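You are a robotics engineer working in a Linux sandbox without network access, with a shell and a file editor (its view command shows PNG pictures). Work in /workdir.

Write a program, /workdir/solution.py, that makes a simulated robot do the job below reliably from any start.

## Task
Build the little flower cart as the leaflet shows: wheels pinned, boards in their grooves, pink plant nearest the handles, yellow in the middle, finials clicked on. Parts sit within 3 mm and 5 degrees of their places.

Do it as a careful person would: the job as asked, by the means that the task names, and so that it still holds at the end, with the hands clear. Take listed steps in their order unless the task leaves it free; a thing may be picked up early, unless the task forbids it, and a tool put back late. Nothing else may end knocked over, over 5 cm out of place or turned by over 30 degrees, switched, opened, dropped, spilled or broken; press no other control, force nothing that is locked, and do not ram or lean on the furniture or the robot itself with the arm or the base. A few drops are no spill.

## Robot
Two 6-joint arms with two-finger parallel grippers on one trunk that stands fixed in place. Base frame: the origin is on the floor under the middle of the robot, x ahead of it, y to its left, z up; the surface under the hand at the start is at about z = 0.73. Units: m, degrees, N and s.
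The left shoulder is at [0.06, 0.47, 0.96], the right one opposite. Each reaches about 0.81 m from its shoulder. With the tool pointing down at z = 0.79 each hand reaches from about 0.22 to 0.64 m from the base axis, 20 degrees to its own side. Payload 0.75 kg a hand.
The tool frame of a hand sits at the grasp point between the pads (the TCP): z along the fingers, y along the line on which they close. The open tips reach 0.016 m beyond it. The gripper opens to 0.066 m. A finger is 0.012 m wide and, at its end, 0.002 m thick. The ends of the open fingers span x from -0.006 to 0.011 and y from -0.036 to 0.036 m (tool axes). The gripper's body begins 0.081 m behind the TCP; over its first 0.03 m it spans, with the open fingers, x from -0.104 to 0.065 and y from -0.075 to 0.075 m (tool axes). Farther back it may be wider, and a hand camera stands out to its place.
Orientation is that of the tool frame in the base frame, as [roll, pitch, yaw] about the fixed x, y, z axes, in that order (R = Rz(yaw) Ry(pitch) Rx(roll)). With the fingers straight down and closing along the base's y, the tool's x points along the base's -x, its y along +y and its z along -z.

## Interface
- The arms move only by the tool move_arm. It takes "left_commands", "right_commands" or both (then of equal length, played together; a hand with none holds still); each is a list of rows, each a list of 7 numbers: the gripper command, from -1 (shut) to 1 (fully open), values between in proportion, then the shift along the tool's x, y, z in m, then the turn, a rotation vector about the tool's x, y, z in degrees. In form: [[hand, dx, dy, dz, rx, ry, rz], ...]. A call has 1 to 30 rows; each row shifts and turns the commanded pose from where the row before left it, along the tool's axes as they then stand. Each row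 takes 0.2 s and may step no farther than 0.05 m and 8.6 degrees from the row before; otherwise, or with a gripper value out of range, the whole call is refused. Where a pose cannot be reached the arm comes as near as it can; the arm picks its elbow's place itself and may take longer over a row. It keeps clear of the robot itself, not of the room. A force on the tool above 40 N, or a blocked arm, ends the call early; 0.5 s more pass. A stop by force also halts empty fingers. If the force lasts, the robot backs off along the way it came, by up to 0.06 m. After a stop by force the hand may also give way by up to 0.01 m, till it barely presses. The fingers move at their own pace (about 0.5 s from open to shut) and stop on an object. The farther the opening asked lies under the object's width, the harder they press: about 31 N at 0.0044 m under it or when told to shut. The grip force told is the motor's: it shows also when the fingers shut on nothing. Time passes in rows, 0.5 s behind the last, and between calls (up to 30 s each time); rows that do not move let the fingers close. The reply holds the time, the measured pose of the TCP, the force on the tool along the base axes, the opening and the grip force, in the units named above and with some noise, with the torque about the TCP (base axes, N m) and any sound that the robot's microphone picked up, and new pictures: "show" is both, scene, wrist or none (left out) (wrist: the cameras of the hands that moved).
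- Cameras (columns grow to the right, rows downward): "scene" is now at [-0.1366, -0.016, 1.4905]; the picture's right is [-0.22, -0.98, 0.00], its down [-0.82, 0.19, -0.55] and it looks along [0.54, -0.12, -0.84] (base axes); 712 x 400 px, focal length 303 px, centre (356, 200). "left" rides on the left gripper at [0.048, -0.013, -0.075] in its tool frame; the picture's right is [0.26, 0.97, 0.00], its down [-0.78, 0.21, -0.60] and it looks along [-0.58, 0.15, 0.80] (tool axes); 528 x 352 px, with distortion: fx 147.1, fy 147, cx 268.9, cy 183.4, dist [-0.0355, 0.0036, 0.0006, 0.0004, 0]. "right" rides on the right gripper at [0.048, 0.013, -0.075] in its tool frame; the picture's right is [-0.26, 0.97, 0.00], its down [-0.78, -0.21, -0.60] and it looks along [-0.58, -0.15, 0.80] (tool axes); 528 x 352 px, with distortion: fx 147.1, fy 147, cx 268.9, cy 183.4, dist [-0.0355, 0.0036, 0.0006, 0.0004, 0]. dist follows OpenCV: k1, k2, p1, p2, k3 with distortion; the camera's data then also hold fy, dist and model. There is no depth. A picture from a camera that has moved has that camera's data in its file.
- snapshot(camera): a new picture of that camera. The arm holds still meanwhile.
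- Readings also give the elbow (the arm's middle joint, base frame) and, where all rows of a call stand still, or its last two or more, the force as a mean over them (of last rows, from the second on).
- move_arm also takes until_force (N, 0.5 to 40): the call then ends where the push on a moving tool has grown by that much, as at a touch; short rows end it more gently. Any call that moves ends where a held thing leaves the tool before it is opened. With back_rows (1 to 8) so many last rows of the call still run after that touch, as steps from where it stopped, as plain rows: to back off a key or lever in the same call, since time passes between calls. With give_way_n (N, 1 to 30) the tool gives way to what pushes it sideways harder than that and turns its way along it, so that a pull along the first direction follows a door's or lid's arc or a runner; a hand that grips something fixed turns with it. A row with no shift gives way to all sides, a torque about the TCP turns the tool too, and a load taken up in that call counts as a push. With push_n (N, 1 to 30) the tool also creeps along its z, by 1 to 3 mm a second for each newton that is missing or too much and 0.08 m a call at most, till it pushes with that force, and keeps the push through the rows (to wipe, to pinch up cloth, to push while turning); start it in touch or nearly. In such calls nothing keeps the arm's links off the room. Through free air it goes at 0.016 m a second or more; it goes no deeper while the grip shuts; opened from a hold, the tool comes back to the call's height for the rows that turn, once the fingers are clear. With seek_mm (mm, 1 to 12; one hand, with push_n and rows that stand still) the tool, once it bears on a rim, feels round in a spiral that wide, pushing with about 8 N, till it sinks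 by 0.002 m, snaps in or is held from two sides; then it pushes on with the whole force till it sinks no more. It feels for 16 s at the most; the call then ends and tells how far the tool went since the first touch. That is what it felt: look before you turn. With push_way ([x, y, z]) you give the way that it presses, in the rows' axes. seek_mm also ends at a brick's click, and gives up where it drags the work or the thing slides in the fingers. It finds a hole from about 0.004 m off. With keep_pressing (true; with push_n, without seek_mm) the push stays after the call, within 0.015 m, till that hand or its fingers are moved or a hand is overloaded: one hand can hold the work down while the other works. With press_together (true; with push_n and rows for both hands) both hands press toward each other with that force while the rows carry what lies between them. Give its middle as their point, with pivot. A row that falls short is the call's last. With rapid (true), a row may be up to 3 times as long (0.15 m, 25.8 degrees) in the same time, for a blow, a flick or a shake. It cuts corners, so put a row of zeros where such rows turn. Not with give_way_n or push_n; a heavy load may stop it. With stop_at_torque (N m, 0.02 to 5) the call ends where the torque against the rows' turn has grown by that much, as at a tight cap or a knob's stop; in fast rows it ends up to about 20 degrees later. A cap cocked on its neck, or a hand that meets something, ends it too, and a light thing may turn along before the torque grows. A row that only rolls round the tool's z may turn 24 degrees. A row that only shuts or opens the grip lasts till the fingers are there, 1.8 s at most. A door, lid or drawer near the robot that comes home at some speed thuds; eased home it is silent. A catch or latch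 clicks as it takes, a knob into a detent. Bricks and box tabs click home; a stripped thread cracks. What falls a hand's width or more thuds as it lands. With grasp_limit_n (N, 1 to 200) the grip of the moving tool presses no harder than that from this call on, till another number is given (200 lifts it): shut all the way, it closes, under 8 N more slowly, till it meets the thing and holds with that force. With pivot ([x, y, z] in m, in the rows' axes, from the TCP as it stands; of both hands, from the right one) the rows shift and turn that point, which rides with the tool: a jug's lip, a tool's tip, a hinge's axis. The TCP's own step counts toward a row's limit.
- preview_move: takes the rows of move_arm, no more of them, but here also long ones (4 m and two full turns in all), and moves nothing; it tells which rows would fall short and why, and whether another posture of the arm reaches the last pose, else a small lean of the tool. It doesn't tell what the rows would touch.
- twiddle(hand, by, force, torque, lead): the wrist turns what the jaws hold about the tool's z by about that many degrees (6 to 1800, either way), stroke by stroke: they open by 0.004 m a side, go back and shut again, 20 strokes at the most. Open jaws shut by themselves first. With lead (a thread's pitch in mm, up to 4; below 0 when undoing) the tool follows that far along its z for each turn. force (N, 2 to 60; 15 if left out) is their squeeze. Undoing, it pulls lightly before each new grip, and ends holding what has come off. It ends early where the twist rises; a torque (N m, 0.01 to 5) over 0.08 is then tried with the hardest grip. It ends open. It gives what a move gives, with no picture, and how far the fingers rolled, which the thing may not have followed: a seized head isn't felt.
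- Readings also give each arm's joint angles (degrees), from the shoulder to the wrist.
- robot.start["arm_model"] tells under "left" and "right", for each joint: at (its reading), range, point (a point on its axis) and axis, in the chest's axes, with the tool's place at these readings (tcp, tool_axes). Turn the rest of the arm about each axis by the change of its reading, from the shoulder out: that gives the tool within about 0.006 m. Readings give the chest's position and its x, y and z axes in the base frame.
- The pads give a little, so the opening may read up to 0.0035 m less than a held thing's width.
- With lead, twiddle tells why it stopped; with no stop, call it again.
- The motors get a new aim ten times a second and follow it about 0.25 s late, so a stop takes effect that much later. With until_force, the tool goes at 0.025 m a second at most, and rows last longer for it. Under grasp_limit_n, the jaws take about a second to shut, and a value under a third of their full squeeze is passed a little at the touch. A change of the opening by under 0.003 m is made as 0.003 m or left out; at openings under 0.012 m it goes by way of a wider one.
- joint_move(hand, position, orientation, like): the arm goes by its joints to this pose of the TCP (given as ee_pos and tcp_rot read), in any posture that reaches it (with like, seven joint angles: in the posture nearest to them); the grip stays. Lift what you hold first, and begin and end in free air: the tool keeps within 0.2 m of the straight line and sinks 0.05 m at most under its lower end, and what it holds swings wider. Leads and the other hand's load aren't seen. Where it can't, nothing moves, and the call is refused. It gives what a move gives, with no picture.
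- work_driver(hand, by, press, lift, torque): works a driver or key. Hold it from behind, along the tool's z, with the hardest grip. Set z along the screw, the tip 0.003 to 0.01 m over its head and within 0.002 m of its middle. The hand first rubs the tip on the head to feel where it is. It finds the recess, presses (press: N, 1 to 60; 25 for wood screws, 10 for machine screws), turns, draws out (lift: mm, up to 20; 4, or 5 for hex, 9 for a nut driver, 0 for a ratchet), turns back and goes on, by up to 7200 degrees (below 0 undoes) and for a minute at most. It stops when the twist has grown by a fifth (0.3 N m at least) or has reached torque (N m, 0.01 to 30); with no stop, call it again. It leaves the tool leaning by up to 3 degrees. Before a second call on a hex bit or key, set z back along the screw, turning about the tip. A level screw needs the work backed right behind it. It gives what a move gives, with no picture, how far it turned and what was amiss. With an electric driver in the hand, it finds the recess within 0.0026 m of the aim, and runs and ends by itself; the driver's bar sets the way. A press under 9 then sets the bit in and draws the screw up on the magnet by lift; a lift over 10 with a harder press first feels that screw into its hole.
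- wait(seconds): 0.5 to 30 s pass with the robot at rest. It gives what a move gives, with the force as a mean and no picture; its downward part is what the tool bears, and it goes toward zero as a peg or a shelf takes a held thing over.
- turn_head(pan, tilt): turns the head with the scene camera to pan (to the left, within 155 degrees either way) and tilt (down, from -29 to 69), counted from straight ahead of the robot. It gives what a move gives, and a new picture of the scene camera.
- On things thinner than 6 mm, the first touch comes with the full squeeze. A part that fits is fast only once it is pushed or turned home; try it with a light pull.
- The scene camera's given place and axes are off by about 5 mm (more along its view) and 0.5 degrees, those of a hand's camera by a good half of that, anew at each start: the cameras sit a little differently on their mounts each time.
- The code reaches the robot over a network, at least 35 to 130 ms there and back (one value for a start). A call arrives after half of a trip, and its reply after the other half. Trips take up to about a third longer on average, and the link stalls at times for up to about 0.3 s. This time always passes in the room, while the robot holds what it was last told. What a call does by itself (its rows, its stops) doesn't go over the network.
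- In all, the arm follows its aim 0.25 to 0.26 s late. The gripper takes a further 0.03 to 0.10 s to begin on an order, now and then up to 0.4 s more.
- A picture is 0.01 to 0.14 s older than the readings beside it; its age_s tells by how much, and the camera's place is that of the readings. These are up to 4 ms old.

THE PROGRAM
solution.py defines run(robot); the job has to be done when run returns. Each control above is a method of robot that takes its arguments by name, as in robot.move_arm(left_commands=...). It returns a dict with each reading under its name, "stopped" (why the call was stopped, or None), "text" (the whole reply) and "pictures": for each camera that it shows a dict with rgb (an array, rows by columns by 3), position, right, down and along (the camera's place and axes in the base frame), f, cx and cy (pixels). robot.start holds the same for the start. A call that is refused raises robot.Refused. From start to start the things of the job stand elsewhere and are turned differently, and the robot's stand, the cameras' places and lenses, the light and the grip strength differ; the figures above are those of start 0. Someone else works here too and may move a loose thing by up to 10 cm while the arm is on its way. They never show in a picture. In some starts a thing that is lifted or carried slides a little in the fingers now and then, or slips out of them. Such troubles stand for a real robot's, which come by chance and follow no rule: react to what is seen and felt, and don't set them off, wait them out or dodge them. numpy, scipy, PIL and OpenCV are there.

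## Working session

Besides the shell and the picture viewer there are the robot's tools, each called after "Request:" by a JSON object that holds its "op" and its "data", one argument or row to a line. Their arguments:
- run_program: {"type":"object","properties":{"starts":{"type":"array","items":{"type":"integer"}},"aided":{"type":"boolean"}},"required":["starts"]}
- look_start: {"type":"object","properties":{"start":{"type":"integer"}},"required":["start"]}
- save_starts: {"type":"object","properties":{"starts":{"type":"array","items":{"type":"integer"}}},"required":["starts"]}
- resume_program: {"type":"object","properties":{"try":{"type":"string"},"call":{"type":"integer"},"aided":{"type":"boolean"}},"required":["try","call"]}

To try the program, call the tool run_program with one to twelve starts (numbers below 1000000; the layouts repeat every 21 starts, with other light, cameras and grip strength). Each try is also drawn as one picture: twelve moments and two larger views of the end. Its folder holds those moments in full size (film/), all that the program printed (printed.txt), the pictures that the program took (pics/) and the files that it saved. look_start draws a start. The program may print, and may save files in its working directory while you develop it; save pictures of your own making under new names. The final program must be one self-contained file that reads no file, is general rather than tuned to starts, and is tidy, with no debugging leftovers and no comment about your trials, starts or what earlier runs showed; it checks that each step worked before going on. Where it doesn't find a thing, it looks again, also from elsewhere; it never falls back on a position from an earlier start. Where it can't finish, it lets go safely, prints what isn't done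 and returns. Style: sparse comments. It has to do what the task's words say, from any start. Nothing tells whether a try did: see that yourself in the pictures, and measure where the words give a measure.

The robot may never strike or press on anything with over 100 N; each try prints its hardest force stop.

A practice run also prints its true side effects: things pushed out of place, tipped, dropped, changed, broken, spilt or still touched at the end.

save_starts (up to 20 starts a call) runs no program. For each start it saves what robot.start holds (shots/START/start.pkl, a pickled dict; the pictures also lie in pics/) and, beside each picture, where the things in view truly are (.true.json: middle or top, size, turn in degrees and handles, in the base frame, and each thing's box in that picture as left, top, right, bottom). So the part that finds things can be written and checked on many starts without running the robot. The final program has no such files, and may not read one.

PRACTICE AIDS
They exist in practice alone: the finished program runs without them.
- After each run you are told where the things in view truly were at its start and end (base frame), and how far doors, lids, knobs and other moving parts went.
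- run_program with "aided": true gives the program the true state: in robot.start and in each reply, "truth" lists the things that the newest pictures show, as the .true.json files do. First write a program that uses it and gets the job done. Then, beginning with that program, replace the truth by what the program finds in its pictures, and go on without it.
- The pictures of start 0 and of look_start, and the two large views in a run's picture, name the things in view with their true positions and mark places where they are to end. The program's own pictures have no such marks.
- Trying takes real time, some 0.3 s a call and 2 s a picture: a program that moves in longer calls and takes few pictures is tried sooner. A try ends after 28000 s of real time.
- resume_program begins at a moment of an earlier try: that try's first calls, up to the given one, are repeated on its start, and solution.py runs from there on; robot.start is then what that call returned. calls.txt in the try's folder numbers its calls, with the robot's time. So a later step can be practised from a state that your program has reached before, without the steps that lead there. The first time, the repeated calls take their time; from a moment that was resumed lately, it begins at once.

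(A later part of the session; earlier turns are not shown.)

```bash
cd /workdir && cat dev/60_eyes.py dev/65_fit.py
```

```text
# ---------------------------------------------------------------- finding and watching the parts

ON_TABLE = sigmas((10, 10, 0.1), (0.05, 0.05, 5))
RACKED = {'wheel rack': [(name, (x, y, z), R) for y in (-30, 30) for name, x, z, R in
                         (('wheel', -45, 52, rx(90)), ('pole', 65, 6, UPRIGHT), ('linch pin', 15, 27, UPRIGHT))],
          'board rack': [(name, (0, y, 25), UPRIGHT) for name, y in (('side board', -50), ('side board', 0), ('tail board', 50))]}


class Part(Thing):
    def __init__(self, world, name):
        self.kind, self.inspected = KINDS[name], False
        super().__init__(world, name, self.kind.shape)

    def middle(self):
        return put(self.pose(), self.shape.centre)

    def level(self):
        """Takes it as standing flat on the table again."""
        d = np.r_[0, 0, TABLE - self.T[2, 3], cross(self.T[:3, 2], EZ)]
        self.set(None, nudged(self.T, d), ON_TABLE / 10)

    def lift(self):
        """The shift that takes it out of its rack or off the table."""
        return EZ * (0.02 + (self.parent.shape.high[2] + TABLE - put(self.pose(), self.shape.hull)[:, 2].min() if self.parent else 0))


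class Eyes:
    def __init__(self, robot):
        self.robot, self.world = robot, World()
        world = self.world
        self.arms = [Arm(world, robot, side) for side in ('left', 'right')]
        self.head = Thing(world, 'scene')
        Thing(world, 'plinth', PLINTH, T=pose((0, 0, TABLE)))
        self.leaflet = Thing(world, 'leaflet', LEAFLET, T=pose((0.76, 0.1, TABLE)))
        self.racks = [Part(world, name) for name in RACKED]
        self.parts = [Part(world, name) for name in ('canopy', 'chassis', *(c + ' plant' for c in PLANTS), 'finial', 'finial')]
        self.canopy, self.cart = self.parts[:2]
        for rack in self.racks:
            for name, place, R in RACKED[rack.name]:
                self.parts.append(Part(world, name))
                self.parts[-1].set(rack, pose(np.multiply(place, MM), R), sigmas((0.7, 0.7, 0.3), 1))

    def other(self, arm):
        return self.arms[arm is self.arms[0]]

    def loose(self):
        return [p for p in self.racks + self.parts if p.parent is None]

    def route(self, arm, posture, more=(), effort=1500):
        load = arm.load and (arm.load.shape, arm.load.T)
        return None if posture is None else Room(arm, more=more).route(posture, hand_beads(arm.gap, load), effort)

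    def go(self, arm, posture, more=()):
        way = self.route(arm, posture, more)
        if way is None:
            raise Trouble(f'no free way for the {arm.side} arm')
        arm.follow(way)

    def park(self, arm, more=()):
        posture = arm.reach(pose(arm.shoulder * (1, 1.17, 1) + (0.24, 0, 0.09), ry(180)))
        if abs(posture - arm.posture()).max() > 5:
            self.go(arm, posture, more)

    def sight(self, arm=None):
        camera = arm.camera if arm else self.head
        if arm:
            arm.call('wait', seconds=0.5)
        view = View(self.robot.snapshot(camera=camera.name)['pictures'][camera.name])
        if camera.T is None:
            camera.set(None, view.told, sigmas(5, 0.5))
        return Sight(self.world, camera, view)

    def look(self, arm, count=2):
        """A picture from a hand, with the camera's place set right by the fingers and the large things in it."""
        sight = self.sight(arm)
        for finger in () if arm.load else arm.fingers:
            sight.fit(finger)
        marks = [(sight.trace(p)[0].seen, i, p) for i, p in enumerate(self.loose()) if p.found() and p.shape.radius > 0.09]
        sight.anchors = [p for seen, _, p in sorted(marks, reverse=True)[:count] if seen > 15 and sight.fit(p).good]
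        return sight

    def find(self, part, sight, near=None):
        """Searches a picture for a part on the table."""
        riders = [(p.shape, p.T) for p in self.parts if p.parent is part]
        part.parent, part.T, part.inspected = None, None, False
        found = Search(sight).find([(part.shape, pose())] + riders, part.kind.rests, near)
        for quality, T in found[:2]:
            trials = []
            for U in (T, T @ pose(R=rz(180)))[:1 + (part is self.cart or part in self.racks)]:
                part.set(None, U, ON_TABLE)
                trials.append((sight.trace(part)[0].run(1000).score + 5 * (U is T), U))
            part.set(None, max(trials, key=lambda trial: trial[0])[1], ON_TABLE)
            if part.shape.radius < 0.05:
                part.loosen(sigmas(0, (0, 0, 15)))
            if (sight.fit(part).good or sight.camera is self.head) and sight.presence(part) + quality > 0.25:
                part.inspected = sight.camera is not self.head
                return True
        part.T = None
        return False

    def glance(self):
        """Checks from the head that the loose things are where they were, and searches for the others."""
        sight = self.sight()
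        for part in self.loose():
            if part.found():
                presence, fit = sight.presence(part), sight.trace(part)[0].run(300)
                if presence < -0.1 or fit.seen > 40 and fit.match < 0.5 and presence < 0.45:
                    part.T = None
        for part in self.loose():
            if not part.found():
                self.find(part, sight)
        return sight

    def overview(self):
        for arm in self.arms:
            self.park(arm)
        return self.glance()

    def views(self, arm, target, near, far, room, cost):
        """Postures with a free view of a point: the best for each of eight sides."""
        tools, ways, distance = viewpoints(arm, target, near, far)
        cost = cost(ways) + arm.strain(tools) * 0.4 + distance / 0.03
        k = np.flatnonzero(cost < np.inf)
        if not len(k):
            return []
        points = np.einsum('nij,mj->nmi', tools[k, :3], np.c_[OUTPOSTS, np.ones(len(OUTPOSTS))]).reshape(-1, 3)
        gap = np.minimum(gaps(room.bodies, points, 0), points[:, 2] - TABLE).reshape(len(k), -1).min(1)
        k = k[gap > 0.022]
        sides, balls, found = np.arctan2(ways[k, 1], ways[k, 0]) // (np.pi / 4), hand_beads(arm.gap), []
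        for side in np.unique(sides):
            for i in sorted(k[sides == side], key=cost.take)[:25]:
                free = cast(room.bodies, target - ways[i] * distance[i], ways[i:i + 1])[0][0] > distance[i] - 0.03
                if free and room.clearance([arm.postures(tools[i])], balls) > 0.015:
                    found.append((cost[i], arm.postures(tools[i])))
                    break
        return sorted(found, key=lambda view: view[0])

    def peer(self, point, arms=None, near=0.14, far=0.3):
        """A look at a point from above, with the hand that gets there best."""
        views = [(cost, i, posture) for i, arm in enumerate(self.arms) if arm in (arms or self.arms) and not arm.load
                 for cost, posture in self.views(arm, point, near, far, Room(arm, alone=True), lambda ways: 6 * ways[:, 2])]
        if not views:
            raise Trouble('no hand gets a view')
        _, i, posture = min(views, key=lambda view: view[0])
        self.park(self.arms[1 - i])
        self.go(self.arms[i], posture)
        return self.look(self.arms[i], 4)

    def foresee(self, arm, posture, things, measure):
        """What a measure of doubt would come to after a picture of the things from this posture."""
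        world, kept = self.world, (arm.q, arm.drift, self.world.P.copy(), None)
        arm.stands_at(chain(arm.shoulder, posture - arm.offsets)[2])
        for thing in things:
            fit, J, noise = Sight(world, arm.camera, arm.view).trace(thing)
            world.correct(J, noise, np.zeros(12), fit.foreseen())
        doubt = measure()
        arm.q, arm.drift, world.P, arm.known = kept
        return doubt

    def survey(self):
        slab = [(Shape([box(UNKNOWN, (200, 900), (-600, 600), (730, 900))]), pose())]
        for arm in self.arms:
            self.park(arm, slab)
        self.robot.turn_head(pan=0, tilt=42)
        self.leaflet.T = None
        sight = self.overview()
        found = Search(sight).find([(Shape([box(WHITE, (0, 3), (-210, 210), (0, 60))]), pose()), (LEAFLET, pose())], [(UPRIGHT, 1)])
        found = [T for _, T in found if T[0, 3] > 0.68] + [pose((0.75, 0.1, TABLE))]
        self.leaflet.set(None, found[0], sigmas((15, 25, 0.1), (0.05, 2, 2)))
        sight.fit(self.leaflet)
        for arm, rack in zip(self.arms, self.racks[::-1]):
            for thing, near in ((self.cart, 0.24), (rack, 0.2), (rack, 0.14)):
                if thing.found():
                    sight = self.peer(thing.middle(), [arm], near)
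                    for part in sight.anchors:
                        part.inspected = True
                    for part in self.parts:
                        if part.found() and part.shape.radius < 0.09 and sight.trace(part)[0].seen > 8 and sight.fit(part).good:
                            part.inspected |= part.name != 'finial' and sight.presence(part) > 0.2

    def inspect(self, part):
        """Makes sure of a part from close by; searches the table if it is not there."""
        if part.inspected and part.found():
            return
        if part.parent:
            self.inspect(part.parent)
            part.loosen(sigmas(1.5, 2))
            sight = self.peer(part.middle())
            part.inspected = sight.fit(part).good and sight.presence(part) > 0.1
            if part.inspected:
                return
            part.parent = part.T = None
        for attempt in range(3):
            if not part.found():
                self.overview()
            if part.found():
                place = part.middle()
                if self.find(part, self.peer(place, near=0.13 + part.shape.radius * 0.6), place):
                    return
        for y, x in itertools.product((-0.15, -0.33, 0.05, 0.25, 0.45), (0.33, 0.5, 0.66)):
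            if self.find(part, self.peer(np.array([x, y, TABLE]), near=0.2)):
                return
        raise Trouble(f'the {part.name} is not to be seen')


# ---------------------------------------------------------------- putting a part into its place

class Fitting:
    """Brings the part that an arm holds into its slot. Places are told as shifts of the part's tips from home."""

    def __init__(self, job, arm, slot, spin):
        self.job, self.arm, self.slot, self.part, self.cart = job, arm, slot, arm.load, job.cart
        self.base = job.canopy if slot.name == 'finial' else job.cart
        self.home = slot.T @ spin
        if self.base is not job.cart:
            self.home = pose((np.sign(self.base.T[0, 0] * slot.T[0, 3]) * 0.109, 0, 0.061), self.base.T[:3, :3].T) @ spin
        self.out, self.tips, self.cameras = slot.out, put(self.home, self.part.kind.tips), [arm]
        self.shifts = self.locate()

    def locate(self):
        return put(inv(self.base.pose()) @ self.part.pose(), self.part.kind.tips) - self.tips

    def across(self, shifts):
        return np.linalg.norm(shifts - (shifts @ self.out)[..., None] * self.out, axis=-1)

    def tool(self, shifts):
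        shifts, span, middle = np.broadcast_to(shifts, self.tips.shape), self.tips[-1] - self.tips[0], self.tips.mean(0)
        d = np.r_[shifts.mean(0), cross(span, shifts[-1] - shifts[0]) / max(span @ span, 1e-9)]
        return self.base.pose() @ nudged(pose(middle), d) @ pose(-middle) @ self.home @ inv(self.part.T)

    def doubt(self):
        T, spread, out = self.part.pose(), self.part.doubt(self.base), self.base.pose()[:3, :3] @ self.out
        tips = [(np.eye(3) - 0.6 * np.outer(out, out)) @ carried(T, pose(p))[:3] for p in put(T, self.part.kind.tips)]
        return np.sqrt(np.mean([np.trace(M @ spread @ M.T) for M in tips]))

    def watch(self):
        """Brings the free hand to where its camera tells most."""
        job, arm, other = self.job, self.arm, self.job.other(self.arm)
        tools = [self.tool(self.out * h) for h in (self.slot.depth, 0)] + [self.tool(0) @ pose((0, 0, -arm.grasp.back))]
        moving = [(t.shape, T @ t.T) for t in (arm.palm, *arm.fingers) for T in tools]
        moving += [link for T in tools if arm.reach(T) is not None for link in arm.links(arm.reach(T))]
        target = put(self.base.pose(), self.tips.mean(0) + self.out * (self.slot.depth + 0.008))
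        views = job.views(other, target, 0.1, 0.3, Room(other, more=moving), lambda ways: -2 * ways[:, 2])
        rated = [(job.foresee(other, q, (self.base, self.part), self.doubt) / 0.0001 + cost / 6, i) for i, (cost, q) in enumerate(views)]
        for rating, i in sorted(rated):
            helps = rating - views[i][0] / 6 < 0.85 * self.doubt() / 0.0001
            way = helps and job.route(other, views[i][1], moving, 60)
            if way:
                other.follow(way)
                self.cameras.append(other)
                return

    def measure(self, touched=False):
        """Looks at the part and the cart. A touch may have shifted or tipped the cart and turned the part in the fingers."""
        self.cart.loosen(sigmas((2.5, 2.5, 0.5), (1.5, 0.7, 1.2)) if touched else ON_TABLE / 20)
        if touched:
            self.part.loosen(sigmas((0.5, 0.05, 0.5), (0.5, 2, 0.5)), PAD)
        seen = set()
        for arm in self.cameras:
            sight = self.job.sight(arm)
            seen |= {thing for thing in dict.fromkeys((self.cart, self.base, self.part)) if sight.fit(thing).good}
        self.shifts = self.locate()
        if touched:
            self.cart.level()
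        self.arm.check_hold()
        if self.base not in seen:
            raise Trouble('the cart is not where it was')

    def gates(self):
        """For each stage of the way in: the tips' shifts at the first touch, and the tips that touch."""
        mouth = np.tile(self.out * self.slot.depth, (len(self.tips), 1))
        if 'board' not in self.slot.name:
            return [(mouth, np.ones(len(mouth), bool))]
        along, lead = unit(self.tips[1] - self.tips[0]), 0.008 * self.out
        return [(mouth + 0.001 * along + [0 * lead, lead], np.array([True, False])),
                (mouth - 0.0004 * along - [lead, 0 * lead], np.array([False, True]))]

    def enter(self, mouth, leading):
        """Taps the leading tips at the opening, farther and farther off the aim, till they go in."""
        arm, slot = self.arm, self.slot
        for attempt in range(24):
            aside = rz(137.5 * attempt)[:2, 0] * slot.play * 0.6 * np.sqrt(attempt % 12)
            goal = mouth + np.outer(leading, frame(self.out)[:, :2] @ aside)
            arm.glide(self.tool(goal + self.out * 0.004))
            self.measure()
            for again in range(6):
                for height in (0.004, 0.0027, 0.0014)[again == 0:]:
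                    arm.glide(self.tool(goal + self.out * height))
                if self.across(self.locate() - goal)[leading].max() < max(slot.play / 2.5, 0.0003) * (1 + again / 4):
                    break
            for height in (-0.001, -0.004):
                arm.glide(self.tool(goal + self.out * height), free=False)
            self.measure(True)
            if ((self.shifts - mouth) @ self.out)[leading].max() < -0.002 and self.across(self.shifts - mouth)[leading].max() < 0.004:
                return
        raise Trouble(f'the {slot.name} does not go in')

    def push_home(self):
        slack, end = (0.0008, -0.0007) if self.slot.name == 'wheel' else (0.0018, 0.0004)
        for _ in range(8):
            height = (self.shifts @ self.out).max()
            if height < slack:
                return
            self.arm.glide(self.tool(self.out * max(height - 0.022, end)), 0.005, False)
            self.measure(True)
        raise Trouble(f'the {self.slot.name} sticks')

    def release(self):
        job, part = self.job, self.part
        axial = (self.shifts @ self.out).mean() if self.slot.name == 'wheel' else 0
        part.set(self.base, shifted(self.home, self.out * axial), sigmas(0.8, 1.5))
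        self.slot.part = part
        job.let_go(self.arm)
        self.cart.loosen(ON_TABLE / 5)
        for arm in self.cameras:
            sight = job.look(arm)
            sight.fit(part)
            sight.presence(part)
        self.shifts = self.locate()
        job.park(job.other(self.arm))

    def run(self):
        self.part.loosen(sigmas((1, 0.05, 1), (0.3, 3, 0.3)), PAD)
        self.cart.loosen(ON_TABLE / 5)
        self.job.look(self.arm).fit(self.part)
        if self.doubt() > self.slot.play / 2.5:
            self.watch()
        self.measure()
        try:
            for gate in self.gates():
                self.enter(*gate)
            self.push_home()
        except Trouble:
            self.arm.glide(self.tool(self.out * (self.slot.depth + self.slot.clear)), 0.005, False)
            raise
        self.release()
```

```bash
cd /workdir && cat dev/70_job.py dev/wrap.py
```

```text
# ---------------------------------------------------------------- the job

class Job(Eyes):
    def __init__(self, robot):
        super().__init__(robot)
        self.slots = leaflet_steps()

    def source(self, part):
        return InHand(part.parent) if part.parent in self.arms else Site(part, part.pose(), part.lift(), True)

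    def zone(self, T):
        """The room that the cart and the work on it take up."""
        return Shape([box(UNKNOWN, (-168, 128), (-62, 62), (0, 100)), box(UNKNOWN, (-10, 90), (-130, 130), (0, 100))]), T

    def spots(self, part, keep_free, count):
        """Bare places on the table that are easy to reach, with their costs."""
        points = np.c_[lattice(np.arange(24, 58, 2), np.arange(-40, 50, 2)) / 100, np.full(17 * 45, TABLE + 0.01)]
        bodies = Room(self.arms[0], [part], keep_free, True).bodies
        room = np.min([shape.distance(put(inv(T), points)) for shape, T in bodies], 0) - part.shape.radius
        cost = np.min([(np.linalg.norm(points[:, :2] - best, axis=1) / 0.12) ** 2 for best in ((0.33, 0.25), (0.33, -0.25), (0.22, 0))], 0)
        cost += (np.minimum(room - 0.04, 0) / 0.02) ** 2
        cost[room < 0.005] = np.inf
        spots = []
        while len(spots) < count and cost.min() < np.inf:
            spots.append((cost.min(), points[cost.argmin()] * (1, 1, 0)))
            cost[np.linalg.norm(points - points[cost.argmin()], axis=1) < 0.07] = np.inf
        return spots

    def resting_sites(self, part, keep_free, count):
        rests = part.kind.rests[:1 + (part.name == 'finial')]
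        return [(cost, Site(part, T, EZ * 0.025), Site(part, T, EZ * 0.02, True))
                for cost, spot in self.spots(part, keep_free, count) for R, period in rests for yaw in range(0, period, 20)
                for T in [shifted(resting(part.shape, rz(yaw) @ R), spot)]]

    def slot_site(self, part, slot):
        cart = self.cart.pose()
        return Site(part, cart @ slot.T, cart[:3, :3] @ slot.out * (slot.depth + slot.clear), slot=slot)

    def take(self, move):
        arm, part, grasp = move.arm, move.part, move.grasp
        part.T = part.T @ move.turns[0]

        def aim(back):
            return part.pose() @ grasp.T @ pose((0, 0, -back))

        self.park(self.other(arm))
        arm.jaws(grasp.opening)
        self.go(arm, arm.reach(aim(grasp.back)))
        for back in (grasp.back - 0.02, 0):
            (part.parent or part).loosen(ON_TABLE / 8)
            sight = self.look(arm)
            seen = part in sight.anchors or sight.fit(part).good or part.parent in sight.anchors
            if not seen or sight.presence(part) < -0.1:
                part.inspected = (part.parent or part).inspected = False
                raise Trouble(f'the {part.name} is not where it was')
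            arm.glide(aim(back))
        arm.grasp = grasp
        arm.jaws(0)
        holder, out = part.parent, move.source.out
        if not -0.0045 < arm.gap - grasp.width < 0.003 + abs(grasp.skew) * 0.0003:
            self.let_go(arm)
            part.inspected = False
            raise Trouble(f'missed the {part.name}')
        d = offset(pose(PAD), inv(arm.pose()) @ aim(0) @ pose(PAD)) * (1, 0, 1, 0, 1, 0)
        part.set(arm, nudged(pose(PAD), d) @ pose(-PAD) @ inv(grasp.held), sigmas((1, 0.3, 0.8), (1.5, 3, 1.5)), PAD)
        arm.load = part
        arm.servo.weigh(0.2 + 10 * part.shape.radius)
        if holder:
            holder.loosen(ON_TABLE / 5)
        arm.glide(shifted(arm.pose(), out), 0.008, holder is None)

    def let_go(self, arm):
        arm.load = None
        arm.servo.weigh(0.02)
        arm.jaws(arm.grasp.opening)
        arm.glide(arm.pose() @ pose((0, 0, -arm.grasp.back)))

    def set_down(self, arm, goal):
        part = arm.load
        self.look(arm).fit(part)
        for height in (0.007, 0.004, 0.0015, -0.001):
            tool = shifted(goal, EZ * height) @ inv(part.T)
            arm.glide(tool, 0.008, height > 0.005)
            if arm.miss(tool, PAD)[2] < -0.002:
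                break
        part.set(None, shifted(goal, (part.pose() - goal)[:3, 3] * (1, 1, 0)), ON_TABLE / 3)
        self.let_go(arm)
        self.look(arm).fit(part)

    def carry(self, move):
        if move.arm.load is None:
            self.take(move)
        goal = move.target.T @ move.turns[1]
        self.go(move.arm, move.arm.reach(shifted(goal, move.target.out) @ inv(move.part.T)))
        return goal

    def best(self, routes):
        moves = cheapest(self.arms, routes)
        if moves is None:
            raise Trouble(f'no hand can get at the {routes[0][1][0][0].part.name}' if routes else 'the table is full')
        return moves[0]

    def set_aside(self, part, keep_free):
        self.inspect(part)
        source = self.source(part)
        move = self.best([(cost, [(source, site)]) for cost, site, _ in self.resting_sites(part, keep_free, 10)])
        self.set_down(move.arm, self.carry(move))

    def cart_ways(self, station):
        """Ways for the chassis to the station, turning either way round, early, late or all along."""
        T = self.cart.pose()
        d, turning = offset(T, station)[:3], wrap(heading(station[:3, 0]) - heading(T[:3, 0]))
        for by, early in itertools.product((turning, turning - 360 * np.sign(turning)), (1, 0.3, 3)):
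            if abs(by) < 215:
                steps = np.linspace(0, 1, 3 + int(abs(by) / 7 + np.linalg.norm(d) * 40))
                yield abs(by) * DEG + (early != 1) / 4, [pose(T[:3, 3] + d * k ** early, rz(by * k) @ T[:3, :3]) for k in steps]

    def choose_station(self):
        """The way, past the racks and the canopy, to where both hands can work on the cart."""
        fixed = [(t.shape, t.pose()) for t in self.world.solids()
                 if t.shape.radius > 0.09 and t.parent is None and t is not self.cart]
        outline, zone, best = skin(CHASSIS, 0.03, 0)[:, :3], skin(self.zone(None)[0], 0.03, 0)[:, :3], (np.inf, None)
        for x, y, yaw in itertools.product((0.35, 0.365, 0.38), (0, -0.01, 0.01, -0.02, 0.02, -0.04), (-90, -80, -100, -70, -110)):
            T = pose((x, y, TABLE), rz(yaw))
            for cost, way in self.cart_ways(T):
                cost += ((x - 0.35) / 0.02) ** 2 + (y / 0.025) ** 2 + ((yaw + 90) / 12) ** 2
                if cost < best[0]:
                    points = np.concatenate([put(U, outline) for U in way[1:]] + [put(T, zone)])
                    cost += (max(0.012 - gaps(fixed, points, 0).min(), 0) / 0.004) ** 2
                    best = min(best, (cost, way), key=lambda option: option[0])
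        return best[1]

    def bring_cart(self):
        """Sets aside what stands in the way and shifts the chassis, just above the table, to where it is built."""
        self.inspect(self.cart)
        way = self.choose_station()
        keep_free = [(CHASSIS, T) for T in way] + [self.zone(way[-1])]
        for part in self.loose():
            if part.found() and part.shape.radius < 0.09 and gaps(keep_free, part.middle()[None], part.shape.radius)[0] < 0.005:
                self.set_aside(part, keep_free)
        turning = sum(abs(offset(A, B)[5]) for A, B in zip(way, way[1:]))
        for leg in np.array_split(np.array(way[1:]), 1 + int(turning / DEG / 105)):
            lift = EZ * 0.005
            move = self.best([(0, [(Site(self.cart, self.cart.pose(), lift, True), Site(self.cart, leg[-1], lift))])])
            self.take(move)
            for T in leg:
                move.arm.glide(shifted(T, lift) @ inv(self.cart.T), 0.02)
            self.set_down(move.arm, leg[-1])

    def routes(self, parts, slot):
        """The ways to the slot: straight there, or with a new hold after a stop on the table."""
        routes = []
        for part in parts:
            source, target = self.source(part), self.slot_site(part, slot)
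            routes.append((0, [(source, target)]))
            if part.shape.radius < 0.08 and part.name not in ('wheel', 'tail board'):
                routes += [(4 + cost, [(source, down), (up, target)])
                           for cost, down, up in self.resting_sites(part, [self.zone(self.cart.pose())], 8)]
        return routes

    def clear_way(self, part):
        """Sets aside the small thing, if any, that keeps the hands from getting at a part."""
        def cost():
            source = self.source(part)
            moves = cheapest(self.arms, [(0, [(source, source)])], 12)
            return moves[0].cost if moves else 99

        best, blocker = cost() - 4.5, None
        for other in self.parts if best > 1 else ():
            if other is not part and other.found() and other.shape.radius < 0.08 and other.parent in (None, self.racks[0]):
                if np.linalg.norm(other.middle() - part.middle()) < 0.16:
                    T, other.T = other.T, None
                    best, blocker = min((best, blocker), (cost(), other), key=lambda option: option[0])
                    other.T = T
        if blocker:
            self.set_aside(blocker, [self.zone(self.cart.pose()), (Shape([Ball(UNKNOWN, (0, 0, 0), 120)]), pose(part.middle()))])

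    def fill(self, slot):
        self.glance()
        for _ in range(4):
            parts = [p for p in self.parts if p.name == slot.name and not p.rides_on(self.cart)]
            parts = [p for p in parts if p.parent in self.arms] or parts
            for part in parts:
                self.inspect(part)
            if len(parts) == 1 and parts[0].parent not in self.arms:
                self.clear_way(parts[0])
            move = self.best(self.routes(parts, slot))
            goal = self.carry(move)
            if move.target.slot:
                return Fitting(self, move.arm, slot, move.turns[1]).run()
            self.set_down(move.arm, goal)
        raise Trouble(f'no good hold on the {slot.name}')

    def straddle(self, arm, finial):
        """Sets the slightly parted fingertips on a finial, with the bulk of the hand turned away from the other one."""
        def tool(R, height):
            return pose(finial.pose()[:3, 3] + EZ * (0.0095 + height), R) @ pose(-PAD)

        outward = unit(finial.pose()[:2, 3] - self.canopy.pose()[:2, 3])
        R = min((R @ ry(180) for R in ROUND), key=lambda R: arm.strain(tool(R, 0.03)) + 3 * max(R[:2, 0] @ outward, 0))
        arm.jaws(0.013)
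        self.go(arm, arm.reach(tool(R, 0.03)))
        for height in (0.01, 0.002):
            self.cart.loosen(ON_TABLE / 10)
            sight = self.look(arm)
            if not sight.fit(self.canopy).good or not sight.fit(finial).good and sight.presence(finial) < 0:
                raise Trouble('a finial is not where it was')
            arm.glide(tool(R, height))
        return arm.reach(tool(R, 0))

    def click_finials(self):
        """Presses the finials till they snap. The rear one is held down meanwhile, or the cart would tip."""
        slots = self.slots[-2:]
        arms = sorted(self.arms, key=lambda arm: np.linalg.norm(slots[0].part.middle() - arm.shoulder))
        postures = [self.straddle(arm, slot.part) for arm, slot in zip(arms, slots)]
        for arm, posture, slot in zip(arms, postures, slots):
            snaps = self.world.snaps
            for newtons in range(3, 30, 3):
                if slot is slots[1] and 0.7 * newtons > holding:
                    holding += 3
                    arms[0].press(postures[0], holding)
                arm.press(posture, newtons)
                arm.call('wait', seconds=0.5)
                slot.fast |= self.world.snaps > snaps
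                if slot.fast:
                    break
            if slot is slots[0]:
                holding = newtons
        for arm, posture in zip(arms[::-1], postures[::-1]):
            with contextlib.suppress(Halted):
                arm.press(posture, 0)
            with contextlib.suppress(Halted):
                arm.jaws(0.03)
            arm.glide(shifted(arm.tool(posture), EZ * 0.03), free=False)
        if not all(slot.fast for slot in slots):
            raise Trouble('a finial has not clicked')

    def recover(self):
        """Takes the hands away from the work and finds out how things stand."""
        for arm in self.arms:
            arm.call('wait', seconds=1)
            if arm.load:
                arm.check_hold()
            elif arm.pose()[2, 3] < TABLE + 0.26:
                back = arm.pose() @ pose((0, 0, -0.03))
                if arm.reach(back) is not None:
                    arm.glide(back, free=False)
        self.overview()

    def persist(self, step):
        for attempt in range(8):
            try:
                if attempt:
                    self.recover()
                return step()
            except Trouble as trouble:
                print('trouble:', trouble)
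        raise Trouble('it keeps going wrong')

    def steps(self):
        return [self.survey, self.bring_cart] + [functools.partial(self.fill, slot) for slot in self.slots] + [self.click_finials]


def run(robot):
    job = Job(robot)
    for step in job.steps():
        step()

# ======================================================================== development only
import pickle, time, os, sys, traceback, glob
from PIL import Image
class Spy:
    Refused = Exception
    def __init__(s, robot, n=0): s.robot, s.n, s.start, s.t, s.Refused, s.truth = robot, n, robot.start, 0, robot.Refused, {}
    def __getattr__(s, name):
        if name.startswith('__'): raise AttributeError(name)
        def call(**k):
            r = getattr(s.robot, name)(**k); s.n += 1; s.t = r.get('time', s.t)
            if name == 'snapshot' and r.get('truth'): spot(r['truth'])
            if r.get('stopped'): note('STOP', r['stopped'])
            snd = [l for l in r.get('text', '').split('\n') if 'sound' in l.lower() or 'heard' in l.lower() or 'microphone' in l.lower()]
            if snd: note('SOUND', snd)
            return r
        return call
    def __getstate__(s): return {'n': s.n}
TRUTH = []; KNOWN = {}; JOB = [None]
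def spot(truth):
    TRUTH.append((SPY.n, truth))
    for t in truth:
        if 'centre' not in t: continue
        c = np.array(t['centre']); old = KNOWN.setdefault(t['name'], [])
        if any(np.linalg.norm(c - o) < 0.006 for o in old): continue
        held = JOB[0] and any(a.load and np.linalg.norm(a.load.middle() - c) < 0.03 for a in JOB[0].arms)
        placed = JOB[0] and any(p.found() and np.linalg.norm(p.middle() - c) < 0.015 for p in JOB[0].parts + JOB[0].racks)
        if old and not held and not placed: note('TRUTH', t['name'], mm(c), t.get('yaw'))
        old.append(c)
SPY = None; T0 = time.process_time()
def note(*a): print('#%d %.0fs' % (SPY.n, SPY.t), *a, file=LOGF, flush=True)
def show(T): return '[%.1f %.1f %.1f | %.1f %.1f %.1f]' % (*T[:3, 3] * 1000, *Rotation.from_matrix(T[:3, :3]).as_euler('xyz', degrees=True))
def mm(v): return np.array2string(np.asarray(v) * 1000, precision=1, suppress_small=True, separator=',').replace(' ', '').replace('\n', '')
def traced(cls, name, after):
    f = getattr(cls, name)
    def g(self, *a, **k):
        r = f(self, *a, **k); after(r, self, *a, **k); return r
    setattr(cls, name, g)
def before(cls, name, pre):
    f = getattr(cls, name)
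    def g(self, *a, **k):
        pre(self, *a, **k); return f(self, *a, **k)
    setattr(cls, name, g)
CUR = {'sight': None}
def flush():
    s = CUR['sight']; CUR['sight'] = None
    if s is None: return
    print('  @%d %s:' % (s.n, s.camera.name), ' '.join(s.lines), file=LOGF, flush=True)
    sc = 2; im = cv2.resize(s.view.rgb.clip(0, 255).astype(np.uint8), None, fx=sc, fy=sc, interpolation=cv2.INTER_CUBIC)
    for uv, nn, res in s.Es:
        for k, (p, n) in enumerate(zip(uv, nn)):
            t = np.array([n[1], -n[0]]) * 0.5; a = ((p + 0.5 - t) * sc - 0.5) * 16; b = ((p + 0.5 + t) * sc - 0.5) * 16
            col = (0, 255, 255) if res is None else ((0, 255, 0) if abs(res[k]) < 0.5 else (255, 255, 0) if abs(res[k]) < 1.0 else (255, 0, 255))
            cv2.line(im, tuple(int(x) for x in a), tuple(int(x) for x in b), col, 1, cv2.LINE_AA, 4)
    Image.fromarray(im[::-1, ::-1] if s.camera.name != 'scene' else im).save('o%04d.jpg' % s.n, quality=88)
def new_sight(r, self, arm=None):
    flush(); r.n, r.lines, r.Es = SPY.n, [], []; CUR['sight'] = r
    if SAVE_STATES: pickle.dump(pack(self), open('s%04d.pkl' % SPY.n, 'wb'))
def on_fit(f, s, thing):
    s.lines.append('%s%s %.2f/%.0f' % ('' if f.good else '!', thing.name.split()[0][:6], f.match, f.seen) + ('' if thing.name == 'finger' else '~%.1f' % (1000 * np.linalg.norm(f.y[6:9] - (carried(f.cam, f.bodies[f.wanted][1]) @ f.y[:6])[:3]))))
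    if f.seen > 2: s.Es.append((f.pixels(f.y)[0], f.edges.normal, np.where(f.like > 0.04, f.miss, 9) if f.good else None))
traced(Eyes, 'sight', new_sight); traced(Sight, 'fit', on_fit)
traced(Sight, 'presence', lambda r, s, t: s.lines.append('(%s %.2f)' % (t.name.split()[0][:6], r)) if hasattr(s, 'lines') else 0)
before(Job, 'recover', lambda s: (flush(), note('RECOVER', LASTT[0])))
LASTT = ['']
def _t(s, m): Exception.__init__(s, m); LASTT[0] = m
Trouble.__init__ = _t
traced(Eyes, 'find', lambda r, s, part, *a, **k: note('find', part.name, r and show(part.pose())))
before(Job, 'take', lambda s, m: (flush(), note('TAKE', m.part.name, m.arm.side, 'cost %.1f g%d skew %d' % (m.cost, m.g, m.grasp.skew), show(m.part.pose()), 'tilt %.0f %.0f' % tuple(angle(x.tools[m.g, t][:3, 2], -EZ) for x, t in zip((m.source, m.target), m.picks)))))
traced(Arm, 'jaws', lambda r, a, gap, **k: note('gap %.1f' % (a.gap * 1000)) if gap == 0 else 0)
traced(Arm, 'glide', lambda r, a, T, *x, **k: note('glide', a.side[0], 'miss', mm(a.miss(T, PAD)), 'F', np.round(a.reply[a.side + '_ft_force']).astype(int).tolist()) if VERBOSE else 0)
traced(Fitting, 'measure', lambda r, s, t=False: (flush(), note('touch' if t else 'measure', mm(s.shifts - s.out * s.slot.depth), 'doubt %.2f' % (s.doubt() * 1000) if not t else '')))
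traced(Fitting, 'release', lambda r, s: (flush(), note('RELEASED', s.slot.name, mm(s.shifts), show(s.part.T))))
traced(Fitting, 'watch', lambda r, s: note('watch', len(s.cameras), '%.0f' % (1000 * np.linalg.norm(s.cameras[-1].camera.pose()[:3, 3] - s.part.middle()))))
traced(Arm, 'press', lambda r, a, q, n: note('press', a.side[0], n, mm(a.miss(a.tool(q), PAD)), a.reply[a.side + '_ft_force'], mm(a.gap)))
before(Part, 'level', lambda s: note('tipped', show(s.T)) if angle(s.T[:3, 2], EZ) > 0.7 else 0)
class Pack(pickle.Pickler):
    def persistent_id(s, o): return NAMES.get(id(o))
class Unpack(pickle.Unpickler):
    def persistent_load(s, k): return SHARED[k] if k != 'robot' else SPY
SHARED = {k: v for k, v in list(globals().items()) if isinstance(v, (Shape, type)) and getattr(v, '__module__', __name__) == Shape.__module__}
SHARED.update({'F%d' % i: v for i, v in enumerate(FINGERS)}); SHARED.update({'P' + k: v for k, v in PLANTS.items()}); SHARED.update({'K' + k: v for k, v in KINDS.items()})
SHARED.update({'G%s%d' % (k, i): g for k, v in KINDS.items() for i, g in enumerate(v.grasps)})
NAMES = {id(v): k for k, v in SHARED.items()}
def pack(job):
    import io
    def enc(o):
        if id(o) in NAMES: return ('@', NAMES[id(o)])
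        if o is SPY: return ('@', 'robot')
        if isinstance(o, View): return ('@', 'view', o.f, o.c, o.dist, o.size)
        if isinstance(o, Kind): return ('@', 'none')
        if type(o).__name__ in SHARED and not isinstance(o, type):
            if id(o) not in objs:
                objs[id(o)] = None; objs[id(o)] = (type(o).__name__, {k: enc(v) for k, v in vars(o).items() if k not in ('reply',)})
            return ('@', 'obj', id(o))
        if isinstance(o, list): return [enc(x) for x in o]
        if isinstance(o, dict): return {k: enc(v) for k, v in o.items()}
        return o
    objs = {}; root = enc(job); return root, objs
def unpack(data):
    SHARED.setdefault("Gmissing", None)
    root, objs = data; made = {k: object.__new__(SHARED[v[0]]) for k, v in objs.items()}
    def dec(o):
        if isinstance(o, tuple) and len(o) > 1 and isinstance(o[0], str) and o[0] == '@':
            if o[1] == 'obj': return made[o[2]]
            if o[1] == 'view': v = object.__new__(View); v.f, v.c, v.dist, v.size = o[2:]; return v
            return SPY if o[1] == 'robot' else None if o[1] == 'none' else SHARED.get(o[1])
        if isinstance(o, list): return [dec(x) for x in o]
        if isinstance(o, dict): return {k: dec(v) for k, v in o.items()}
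        return o
    for k, v in objs.items(): made[k].__dict__.update(dec(v[1]))
    for o in made.values():
        if type(o).__name__ == 'Part' and o.kind is None: o.kind = KINDS[o.name]
    return dec(root)
def upgrade(job):
    job.canopy = job.parts[0]; new = leaflet_steps()
    for a, b in zip(new, job.slots): a.part = b.part
    job.slots = new; job.world.__dict__.setdefault('snaps', 0)
def run(robot):
    global SPY, LOGF
    LOGF = open('log.txt', 'w'); SPY = Spy(robot, RESUME[0] if RESUME else 0); first = 0
    if RESUME:
        job, first = unpack(RESUME[2]), RESUME[1]; upgrade(job)
        if HOOK: HOOK(job)
    else: job = Job(SPY)
    JOB[0] = job
    try:
        for i, step in enumerate(job.steps()):
            if i < first: continue
            if i > LAST: break
            flush(); note('STEP', i, 'cpu %.0f' % (time.process_time() - T0)); pickle.dump((SPY.n, i, pack(job)), open('ck%02d.pkl' % i, 'wb'))
            step() if not hasattr(job, 'persist') else job.persist(step)
        else: i += 1
        pickle.dump((SPY.n, i, pack(job)), open('ck%02d.pkl' % i, 'wb'))
        flush(); note('END', i); print('ended at step', i)
    except Exception:
        flush(); note(traceback.format_exc()); print('failed in step', i, traceback.format_exc()[-200:])
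    pickle.dump(TRUTH, open('truth.pkl', 'wb'))
```

```bash
cd /workdir && cat dev/off.py dev/dryall.py dev/build.py dev/sm.py dev/lg.sh dev/ov.py dev/ed.py /tmp/d.py; ls; ls tries 2>/dev/null | tail -20
```

```text
"""offline dry run: perfect servo, perfect vision"""
exec(open('/workdir/dev/lib.py').read())
exec(open('/workdir/dev/wrap.py').read())
LAST=99; VERBOSE=0; SAVE_STATES=0; RESUME=HOOK=None; LOGF=sys.stdout
class Fake:
    Refused=Exception
    def __init__(s,n):
        s.start=pickle.load(open(f'/workdir/shots/{n}/start.pkl','rb')); s.r={k:v for k,v in s.start.items() if k!='pictures'}; s.r['stopped']=None; s.job=None; s.r['text']=''
    def set(s,side,T):
        a=[x for x in s.job.arms if x.side==side][0]; q=solve(a.shoulder,T)
        s.r[side+'_ee_pos']=T[:3,3]; s.r[side+'_tcp_rot']=Rotation.from_matrix(T[:3,:3]).as_euler('xyz',degrees=True); s.r[side+'_joint angles']=np.insert(q*a.signs,2,0)
    def sync(s,job):
        s.job=job
        for a in job.arms: s.set(a.side,chain(a.shoulder,a.q)[2]); s.r[a.side+'_finger_gap']=a.gap; a.reply=s.r
    def out(s,dt): s.r['time']+=dt; return dict(s.r)
    def joint_move(s,hand,position,orientation,like):
        s.set(hand,pose(position,Rotation.from_euler('xyz',orientation,degrees=True).as_matrix())); return s.out(0.9)
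    def move_arm(s,**k):
        for side in ('left','right'):
            rows=k.get(side+'_commands'); T=told_pose(s.r,side)
            if rows is None: continue
            for r in rows: T=T@pose(r[1:4],turn(np.array(r[4:])*DEG))
            s.set(side,T); g=(rows[-1][0]+1)*0.033
            s.r[side+'_finger_gap']=g if g>0 else s.width; n=len(rows)
        return s.out(0.7+0.2*n)
    def wait(s,seconds): return s.out(seconds)
    def turn_head(s,**k): return s.out(1)
    def snapshot(s,camera): return {'pictures':s.start['pictures']}
def dry():
    Servo.lag=lambda s,q,w: np.zeros(6); Servo.learn=lambda *a: None
    def fit(s,thing):
        f,J,noise=s.trace(thing); f.good=f.seen>5; f.match=1
        if f.good: s.world.correct(J,noise,np.zeros(12),f.foreseen())
        s.lines.append('%s%s/%.0f'%('' if f.good else '!',thing.name.split()[0][:6],f.seen)); return f
    Sight.fit=fit; Sight.presence=lambda s,t: 0.6
    def find(s,part,sight,near=None): part.inspected=True; return True
    Eyes.find=find
    before(Job,'take',lambda s,m: setattr(SPY.robot,'width',m.grasp.width))
    global flush
    def flush():
        s=CUR['sight']; CUR['sight']=None
        if s is not None and VERBOSE: print('  @%d %s:'%(s.n,s.camera.name),' '.join(s.lines))
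def checkpoint(run,step):
    global SPY
    SPY=Spy(Fake(0)); job=unpack(pickle.load(open(glob.glob(f'/workdir/runs/{run}*/ck{step:02d}.pkl')[0],'rb'))[2]); upgrade(job); SPY.robot.sync(job); return job
import re,ast
def layout(s):
    L=[]
    for f in glob.glob(f'/workdir/shots/{s}/pics/*.true.json')+glob.glob(f'/workdir/shots/{s}/*.true.json'):
        d=json.load(open(f)); L+=d if isinstance(d,list) else d.get('things',[])
    if s<10:
        for x in pickle.load(open(f'/workdir/runs/011_start{s}/log.pkl','rb')):
            for r in x:
                if isinstance(r,dict) and r.get('truth'): L+=r['truth']
    U=[]
    for t in L:
        if 'centre' in t and not any(u['name']==t['name'] and np.linalg.norm(np.subtract(u['centre'],t['centre']))<0.02 for u in U): U.append(t)
    return U
def from_truth(s):
    global SPY
    SPY=Spy(Fake(s)); job=Job(SPY); SPY.robot.sync(job); L=layout(s); get=lambda n:[t for t in L if t['name']==n]
    flat=lambda t:pose((*t['centre'][:2],TABLE),rz(t['yaw'])); sg=sigmas((1,1,0.1),(0.05,0.05,0.3)); miss=[]
    job.canopy.set(None,flat(get('striped canopy')[0]),sg); job.cart.set(None,flat(get('cart chassis')[0])@pose((0.02,0,0)),sg)
    for p,c in zip(job.parts[2:5],PLANTS): p.set(None,flat(get(c+' potted plant')[0]),sg)
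    F=get('ball finial')
    for p,t in zip(job.parts[5:7],F+[dict(centre=[0.6,0.5-0.1*i,0.739],yaw=50) for i in range(2)]): p.set(None,pose(t['centre'],rz(t['yaw']+180)@ry(81)),sg)
    W=get('wheel rack'); B=get('board rack'); wh=get('cart wheel'); po=get('canopy pole'); sb=get('side board'); tb=get('tail board')
    if W: T=flat(W[0])
    elif len(wh)==2: T=pose((*np.mean([t['centre'][:2] for t in wh],0),TABLE),rz(wh[0]['yaw']))@pose((0.045,0,0))
    elif len(po)==2: T=pose((*np.mean([t['centre'][:2] for t in po],0),TABLE),rz(po[0]['yaw']))@pose((-0.065,0,0))
    else: T=pose((0.58,-0.27,TABLE),rz(-88)); miss.append('W')
    job.racks[0].set(None,T,sg)
    if B: T=flat(B[0])
    elif tb: T=flat(tb[0])@pose((0,-0.05,0))
    elif len(sb)==2: T=pose((*np.mean([t['centre'][:2] for t in sb],0),TABLE),rz(sb[0]['yaw']))@pose((0,0.025,0))
    else: T=pose((0.47,0.31,TABLE),rz(-88)); miss.append('B')
    job.racks[1].set(None,T,sg)
    lying=[t for t in get('linch pin') if t['centre'][2]<0.745]; pins=[p for p in job.parts if p.name=='linch pin']
    for p,t in zip(pins,lying): p.set(None,pose(t['centre'],rz(t['yaw'])@ry(90))@pose((0,0,0.0015)),sg)
    for p in job.parts+job.racks: p.inspected=True
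    for a in job.arms:
        a.stands_at(pose(a.shoulder*(1,1.17,1)+(0.24,0,0.09),ry(180)))
        job.world.reset(a.k_offsets,np.eye(6)*(0.15*DEG)**2); job.world.reset(a.camera.k,np.diag(sigmas(0.4,0.15)**2))
    SPY.robot.sync(job); job.info='W %s lying %d finials %d %s'%(show(job.racks[0].T),len(lying),len(F),miss); return job
def picture(run,n):
    """the picture behind overlay number n"""
    d=glob.glob(f'/workdir/runs/{run}*')[0]
    os_=sorted(int(f[-8:-4]) for f in glob.glob(d+'/o*.jpg')); ps=sorted(glob.glob(d+'/pics/*.png'),key=lambda f:int(os.path.basename(f).split('_')[0]))
    calls=[l.split() for l in open(d+'/calls.txt')]; snaps=[int(c[0]) for c in calls if c[-1]=='snapshot']
    k=len(snaps)-snaps.index(n); return load(ps[-k])
def sight_at(job,run,n,gap=None):
    v=picture(run,n); name=v.path.split('_')[-1][:-4]
    if name=='scene': s=Sight(job.world,job.head,v)
    else:
        a=job.arms[name=='right']; a.stands_at(v.told@inv(a.mount))
        if gap is not None:
            a.gap=gap
            for sg,f in zip((-1,1),a.fingers): f.T=pose((0,sg*gap/2,0))
        s=Sight(job.world,a.camera,v)
    s.lines=[]; s.Es=[]; s.n=n; return s
exec(open('/workdir/dev/off.py').read())
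import io,warnings; warnings.simplefilter('ignore')
dry(); V='-v' in sys.argv
for s in [int(a) for a in sys.argv[1:] if a.isdigit()]:
    job=from_truth(s); LOGF=io.StringIO(); t0=time.time(); err=''; cpu=[]
    for i,step in enumerate(job.steps()):
        if i==0: continue
        t=time.time(); note('STEP',i)
        try: step()
        except Trouble as e: err='FAILED step %d: %s'%(i,e); break
        cpu.append(round(time.time()-t))
    L=LOGF.getvalue().split('\n'); takes=[]
    for l in L:
        m=re.search(r'TAKE (.*) (left|right) cost (\S+) g\d+ skew (\S+) .* tilt (\d+) (\d+)',l)
        if m: takes.append('%s:%s%s(%s/%s)'%(m[1][:3],m[2][0],m[3],m[5],m[6]))
        m=re.search(r'watch (\d) (\d+)',l)
        if m: takes[-1]+='w'+(m[2] if m[1]=='2' else '!!')
    print(s,err,'calls',SPY.n,'cpu',cpu,'\n   ',' '.join(takes),flush=True)
    if V: print('\n'.join(l for l in L if 'measure' not in l and 'touch' not in l))
"""build.py [final] [last=N] [resume=RUN:STEP] [verbose=1] [hook=file] [states=1]"""
import sys,glob,pickle,base64,zlib
o=dict(a.split('=') if '=' in a else (a,1) for a in sys.argv[1:])
src=''.join(open(f).read() for f in sorted(glob.glob('/workdir/dev/[0-9][0-9]_*.py')))
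if 'final' not in o:
    src+=open('/workdir/dev/wrap.py').read()+'\nLAST=%s; VERBOSE=%s; SAVE_STATES=%s; RESUME=HOOK=None\n'%(o.get('last',99),o.get('verbose',0),o.get('states',0))
    if 'resume' in o:
        r,s=o['resume'].split(':'); f=glob.glob(f'/workdir/runs/{r}*/ck{int(s):02d}.pkl')[0]; b=open(f,'rb').read()
        print(f,'call',pickle.loads(b)[0]); src+='import base64,zlib\nRESUME=pickle.loads(zlib.decompress(base64.b64decode(%r)))\n'%base64.b64encode(zlib.compress(b))
    if 'hook' in o: src+=open(o['hook']).read()
compile(src,'solution.py','exec'); open('/workdir/solution.py','w').write(src)
"""sm.py RUN : compact summary"""
import sys,glob,re
for pat in sys.argv[1:]:
  for d in sorted(glob.glob(f'/workdir/runs/{pat}*')):
    try: L=open(d+'/log.txt').read().split('\n')
    except OSError: continue
    out=''
    for l in L:
        m=re.match(r'#(\d+) \S+ (\S+) ?(.*)',l)
        if not m: continue
        n,k,r=m.groups()
        if k=='STEP': out+=' |%s@%s'%(r.split()[0],n)
        elif k=='TAKE': x=re.match(r'(.*) (left|right) cost (\S+) .* tilt (\d+) (\d+)',r); out+=' %s:%s%s'%(x[1][:4],x[2][0],x[3])
        elif k=='touch': out+='.'
        elif k=='watch': out+='w' if r[0]=='2' else '-'
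        elif k=='tipped': out+='t'
        elif k=='SOUND': out+='<%s>'%r[9:-2]
        elif k in('RECOVER','STOP','TRUTH','END','Traceback','NOTE'): out+='\n   %s@%s %s\n  '%(k,n,r[:110])
        elif k=='find' and 'False' in r: out+=' ?'+r[:4]
        elif k=='RELEASED':
            v=max(abs(float(x)) for x in re.findall(r'-?\d+\.\d*',r.split(']]')[0]))
            if v>1.2: out+='(%.1f)'%v
    print(d.split('/')[-1],re.sub(r'\n  \n','\n',out).rstrip())
#!/bin/bash
# lg.sh RUN from to
awk -v a=$2 -v b=$3 '{ if (match($0,/^ *[#@][0-9]+/)) { n=substr($0,RSTART,RLENGTH); gsub(/[ #@]/,"",n); n+=0 } if (n>=a && n<=b) print }' /workdir/runs/$1*/log.txt | cut -c1-${4:-200}
"""ov.py RUN n1 n2 ... [crop=x0,y0,x1,y1] [scale=s] [raw=1] -> pics/a.png"""
import sys,glob,numpy as np
from PIL import Image, ImageDraw
o=dict(a.split('=') for a in sys.argv[2:] if '=' in a); d=glob.glob('/workdir/runs/%s*'%sys.argv[1])[0]; ims=[]
for n in [a for a in sys.argv[2:] if '=' not in a]:
    if 'raw' in o:
        f=glob.glob(d+'/pics/%03d_*.png'%int(n))[0]; im=Image.open(f).convert('RGB'); im=im.resize((im.width*2,im.height*2),Image.BICUBIC)
        if 'scene' not in f: im=im.rotate(180)
    else: im=Image.open(d+'/o%04d.jpg'%int(n))
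    if 'crop' in o: im=im.crop(tuple(map(int,o['crop'].split(','))))
    s=float(o.get('scale',1)); im=im.resize((int(im.width*s),int(im.height*s)),Image.BICUBIC); ImageDraw.Draw(im).text((4,4),n,fill=(255,255,0)); ims.append(im)
c=int(o.get('cols',2)); w,h=max(i.width for i in ims),max(i.height for i in ims); S=Image.new('RGB',(w*min(c,len(ims)),h*((len(ims)+c-1)//c)))
for k,i in enumerate(ims): S.paste(i,(k%c*w,k//c*h))
S.save('/workdir/pics/a.png')
def sub(f,a,b,n=1):
    f=f if '/' in f else __import__('glob').glob(f'/workdir/dev/{f}*.py')[0]
    s=open(f).read(); assert a in s,(f,a); assert n==0 or s.count(a)==1,(f,a,s.count(a)); open(f,'w').write(s.replace(a,b))
def cut(f,a,b,new):
    """replace from the start of a up to (not including) b"""
    f=f if '/' in f else __import__('glob').glob(f'/workdir/dev/{f}*.py')[0]
    s=open(f).read(); assert s.count(a)==1,(f,a,s.count(a)); i=s.index(a); j=s.index(b,i+1) if b else len(s); open(f,'w').write(s[:i]+new+s[j:])
exec(open('/workdir/dev/off.py').read())
import io,warnings; warnings.simplefilter('ignore')
dry(); s=int(sys.argv[1]); job=from_truth(s); LOGF=io.StringIO()
def who(room,q,balls):
    _,pl,T=chain(room.arm.shoulder,q); P=np.r_[put(T,balls[:,:3]),np.linspace(pl[2],pl[3],8)]; r=np.r_[balls[:,3],np.full(8,.05)]
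    g=[(gaps([b],P,r).min(),NAMES.get(id(b[0]),'?'),gaps([b],P,r).argmin()) for b in room.bodies]; g.sort()
    return [(round(a*1000),n,mm(balls[i,:3]) if i<len(balls) else 'fore') for a,n,i in g[:2]],round((P[:,2]-r).min()*1000-730)
f=Room.route
def route(s,goal,balls,*a):
    r=f(s,goal,balls,*a)
    if r is None: print('NO ROUTE',s.arm.side,s.arm.posture().round(),show(s.arm.pose()),who(s,s.arm.posture(),balls),'->',goal.round(),show(s.arm.tool(goal)),who(s,goal,balls))
    return r
Room.route=route
try:
    for i,step in enumerate(job.steps()):
        if i: step()
except Trouble as e:
    print(s,i,e,'cart',show(job.cart.pose())); print(''.join(traceback.format_tb(e.__traceback__)[1:5:2]))
    if 'get at' in str(e):
        slot=job.slots[i-2]
        for p in job.parts:
            if p.name==slot.name and not p.rides_on(job.cart):
                for site in job.source(p),job.slot_site(p,slot):
                    m=cheapest(job.arms,[(0,[(site,site)])]); print(show(site.T),m and (m[0].arm.side,m[0].cost,m[0].g))
dev
layouts.txt
pics
runs
shots
solution.py
start0
```

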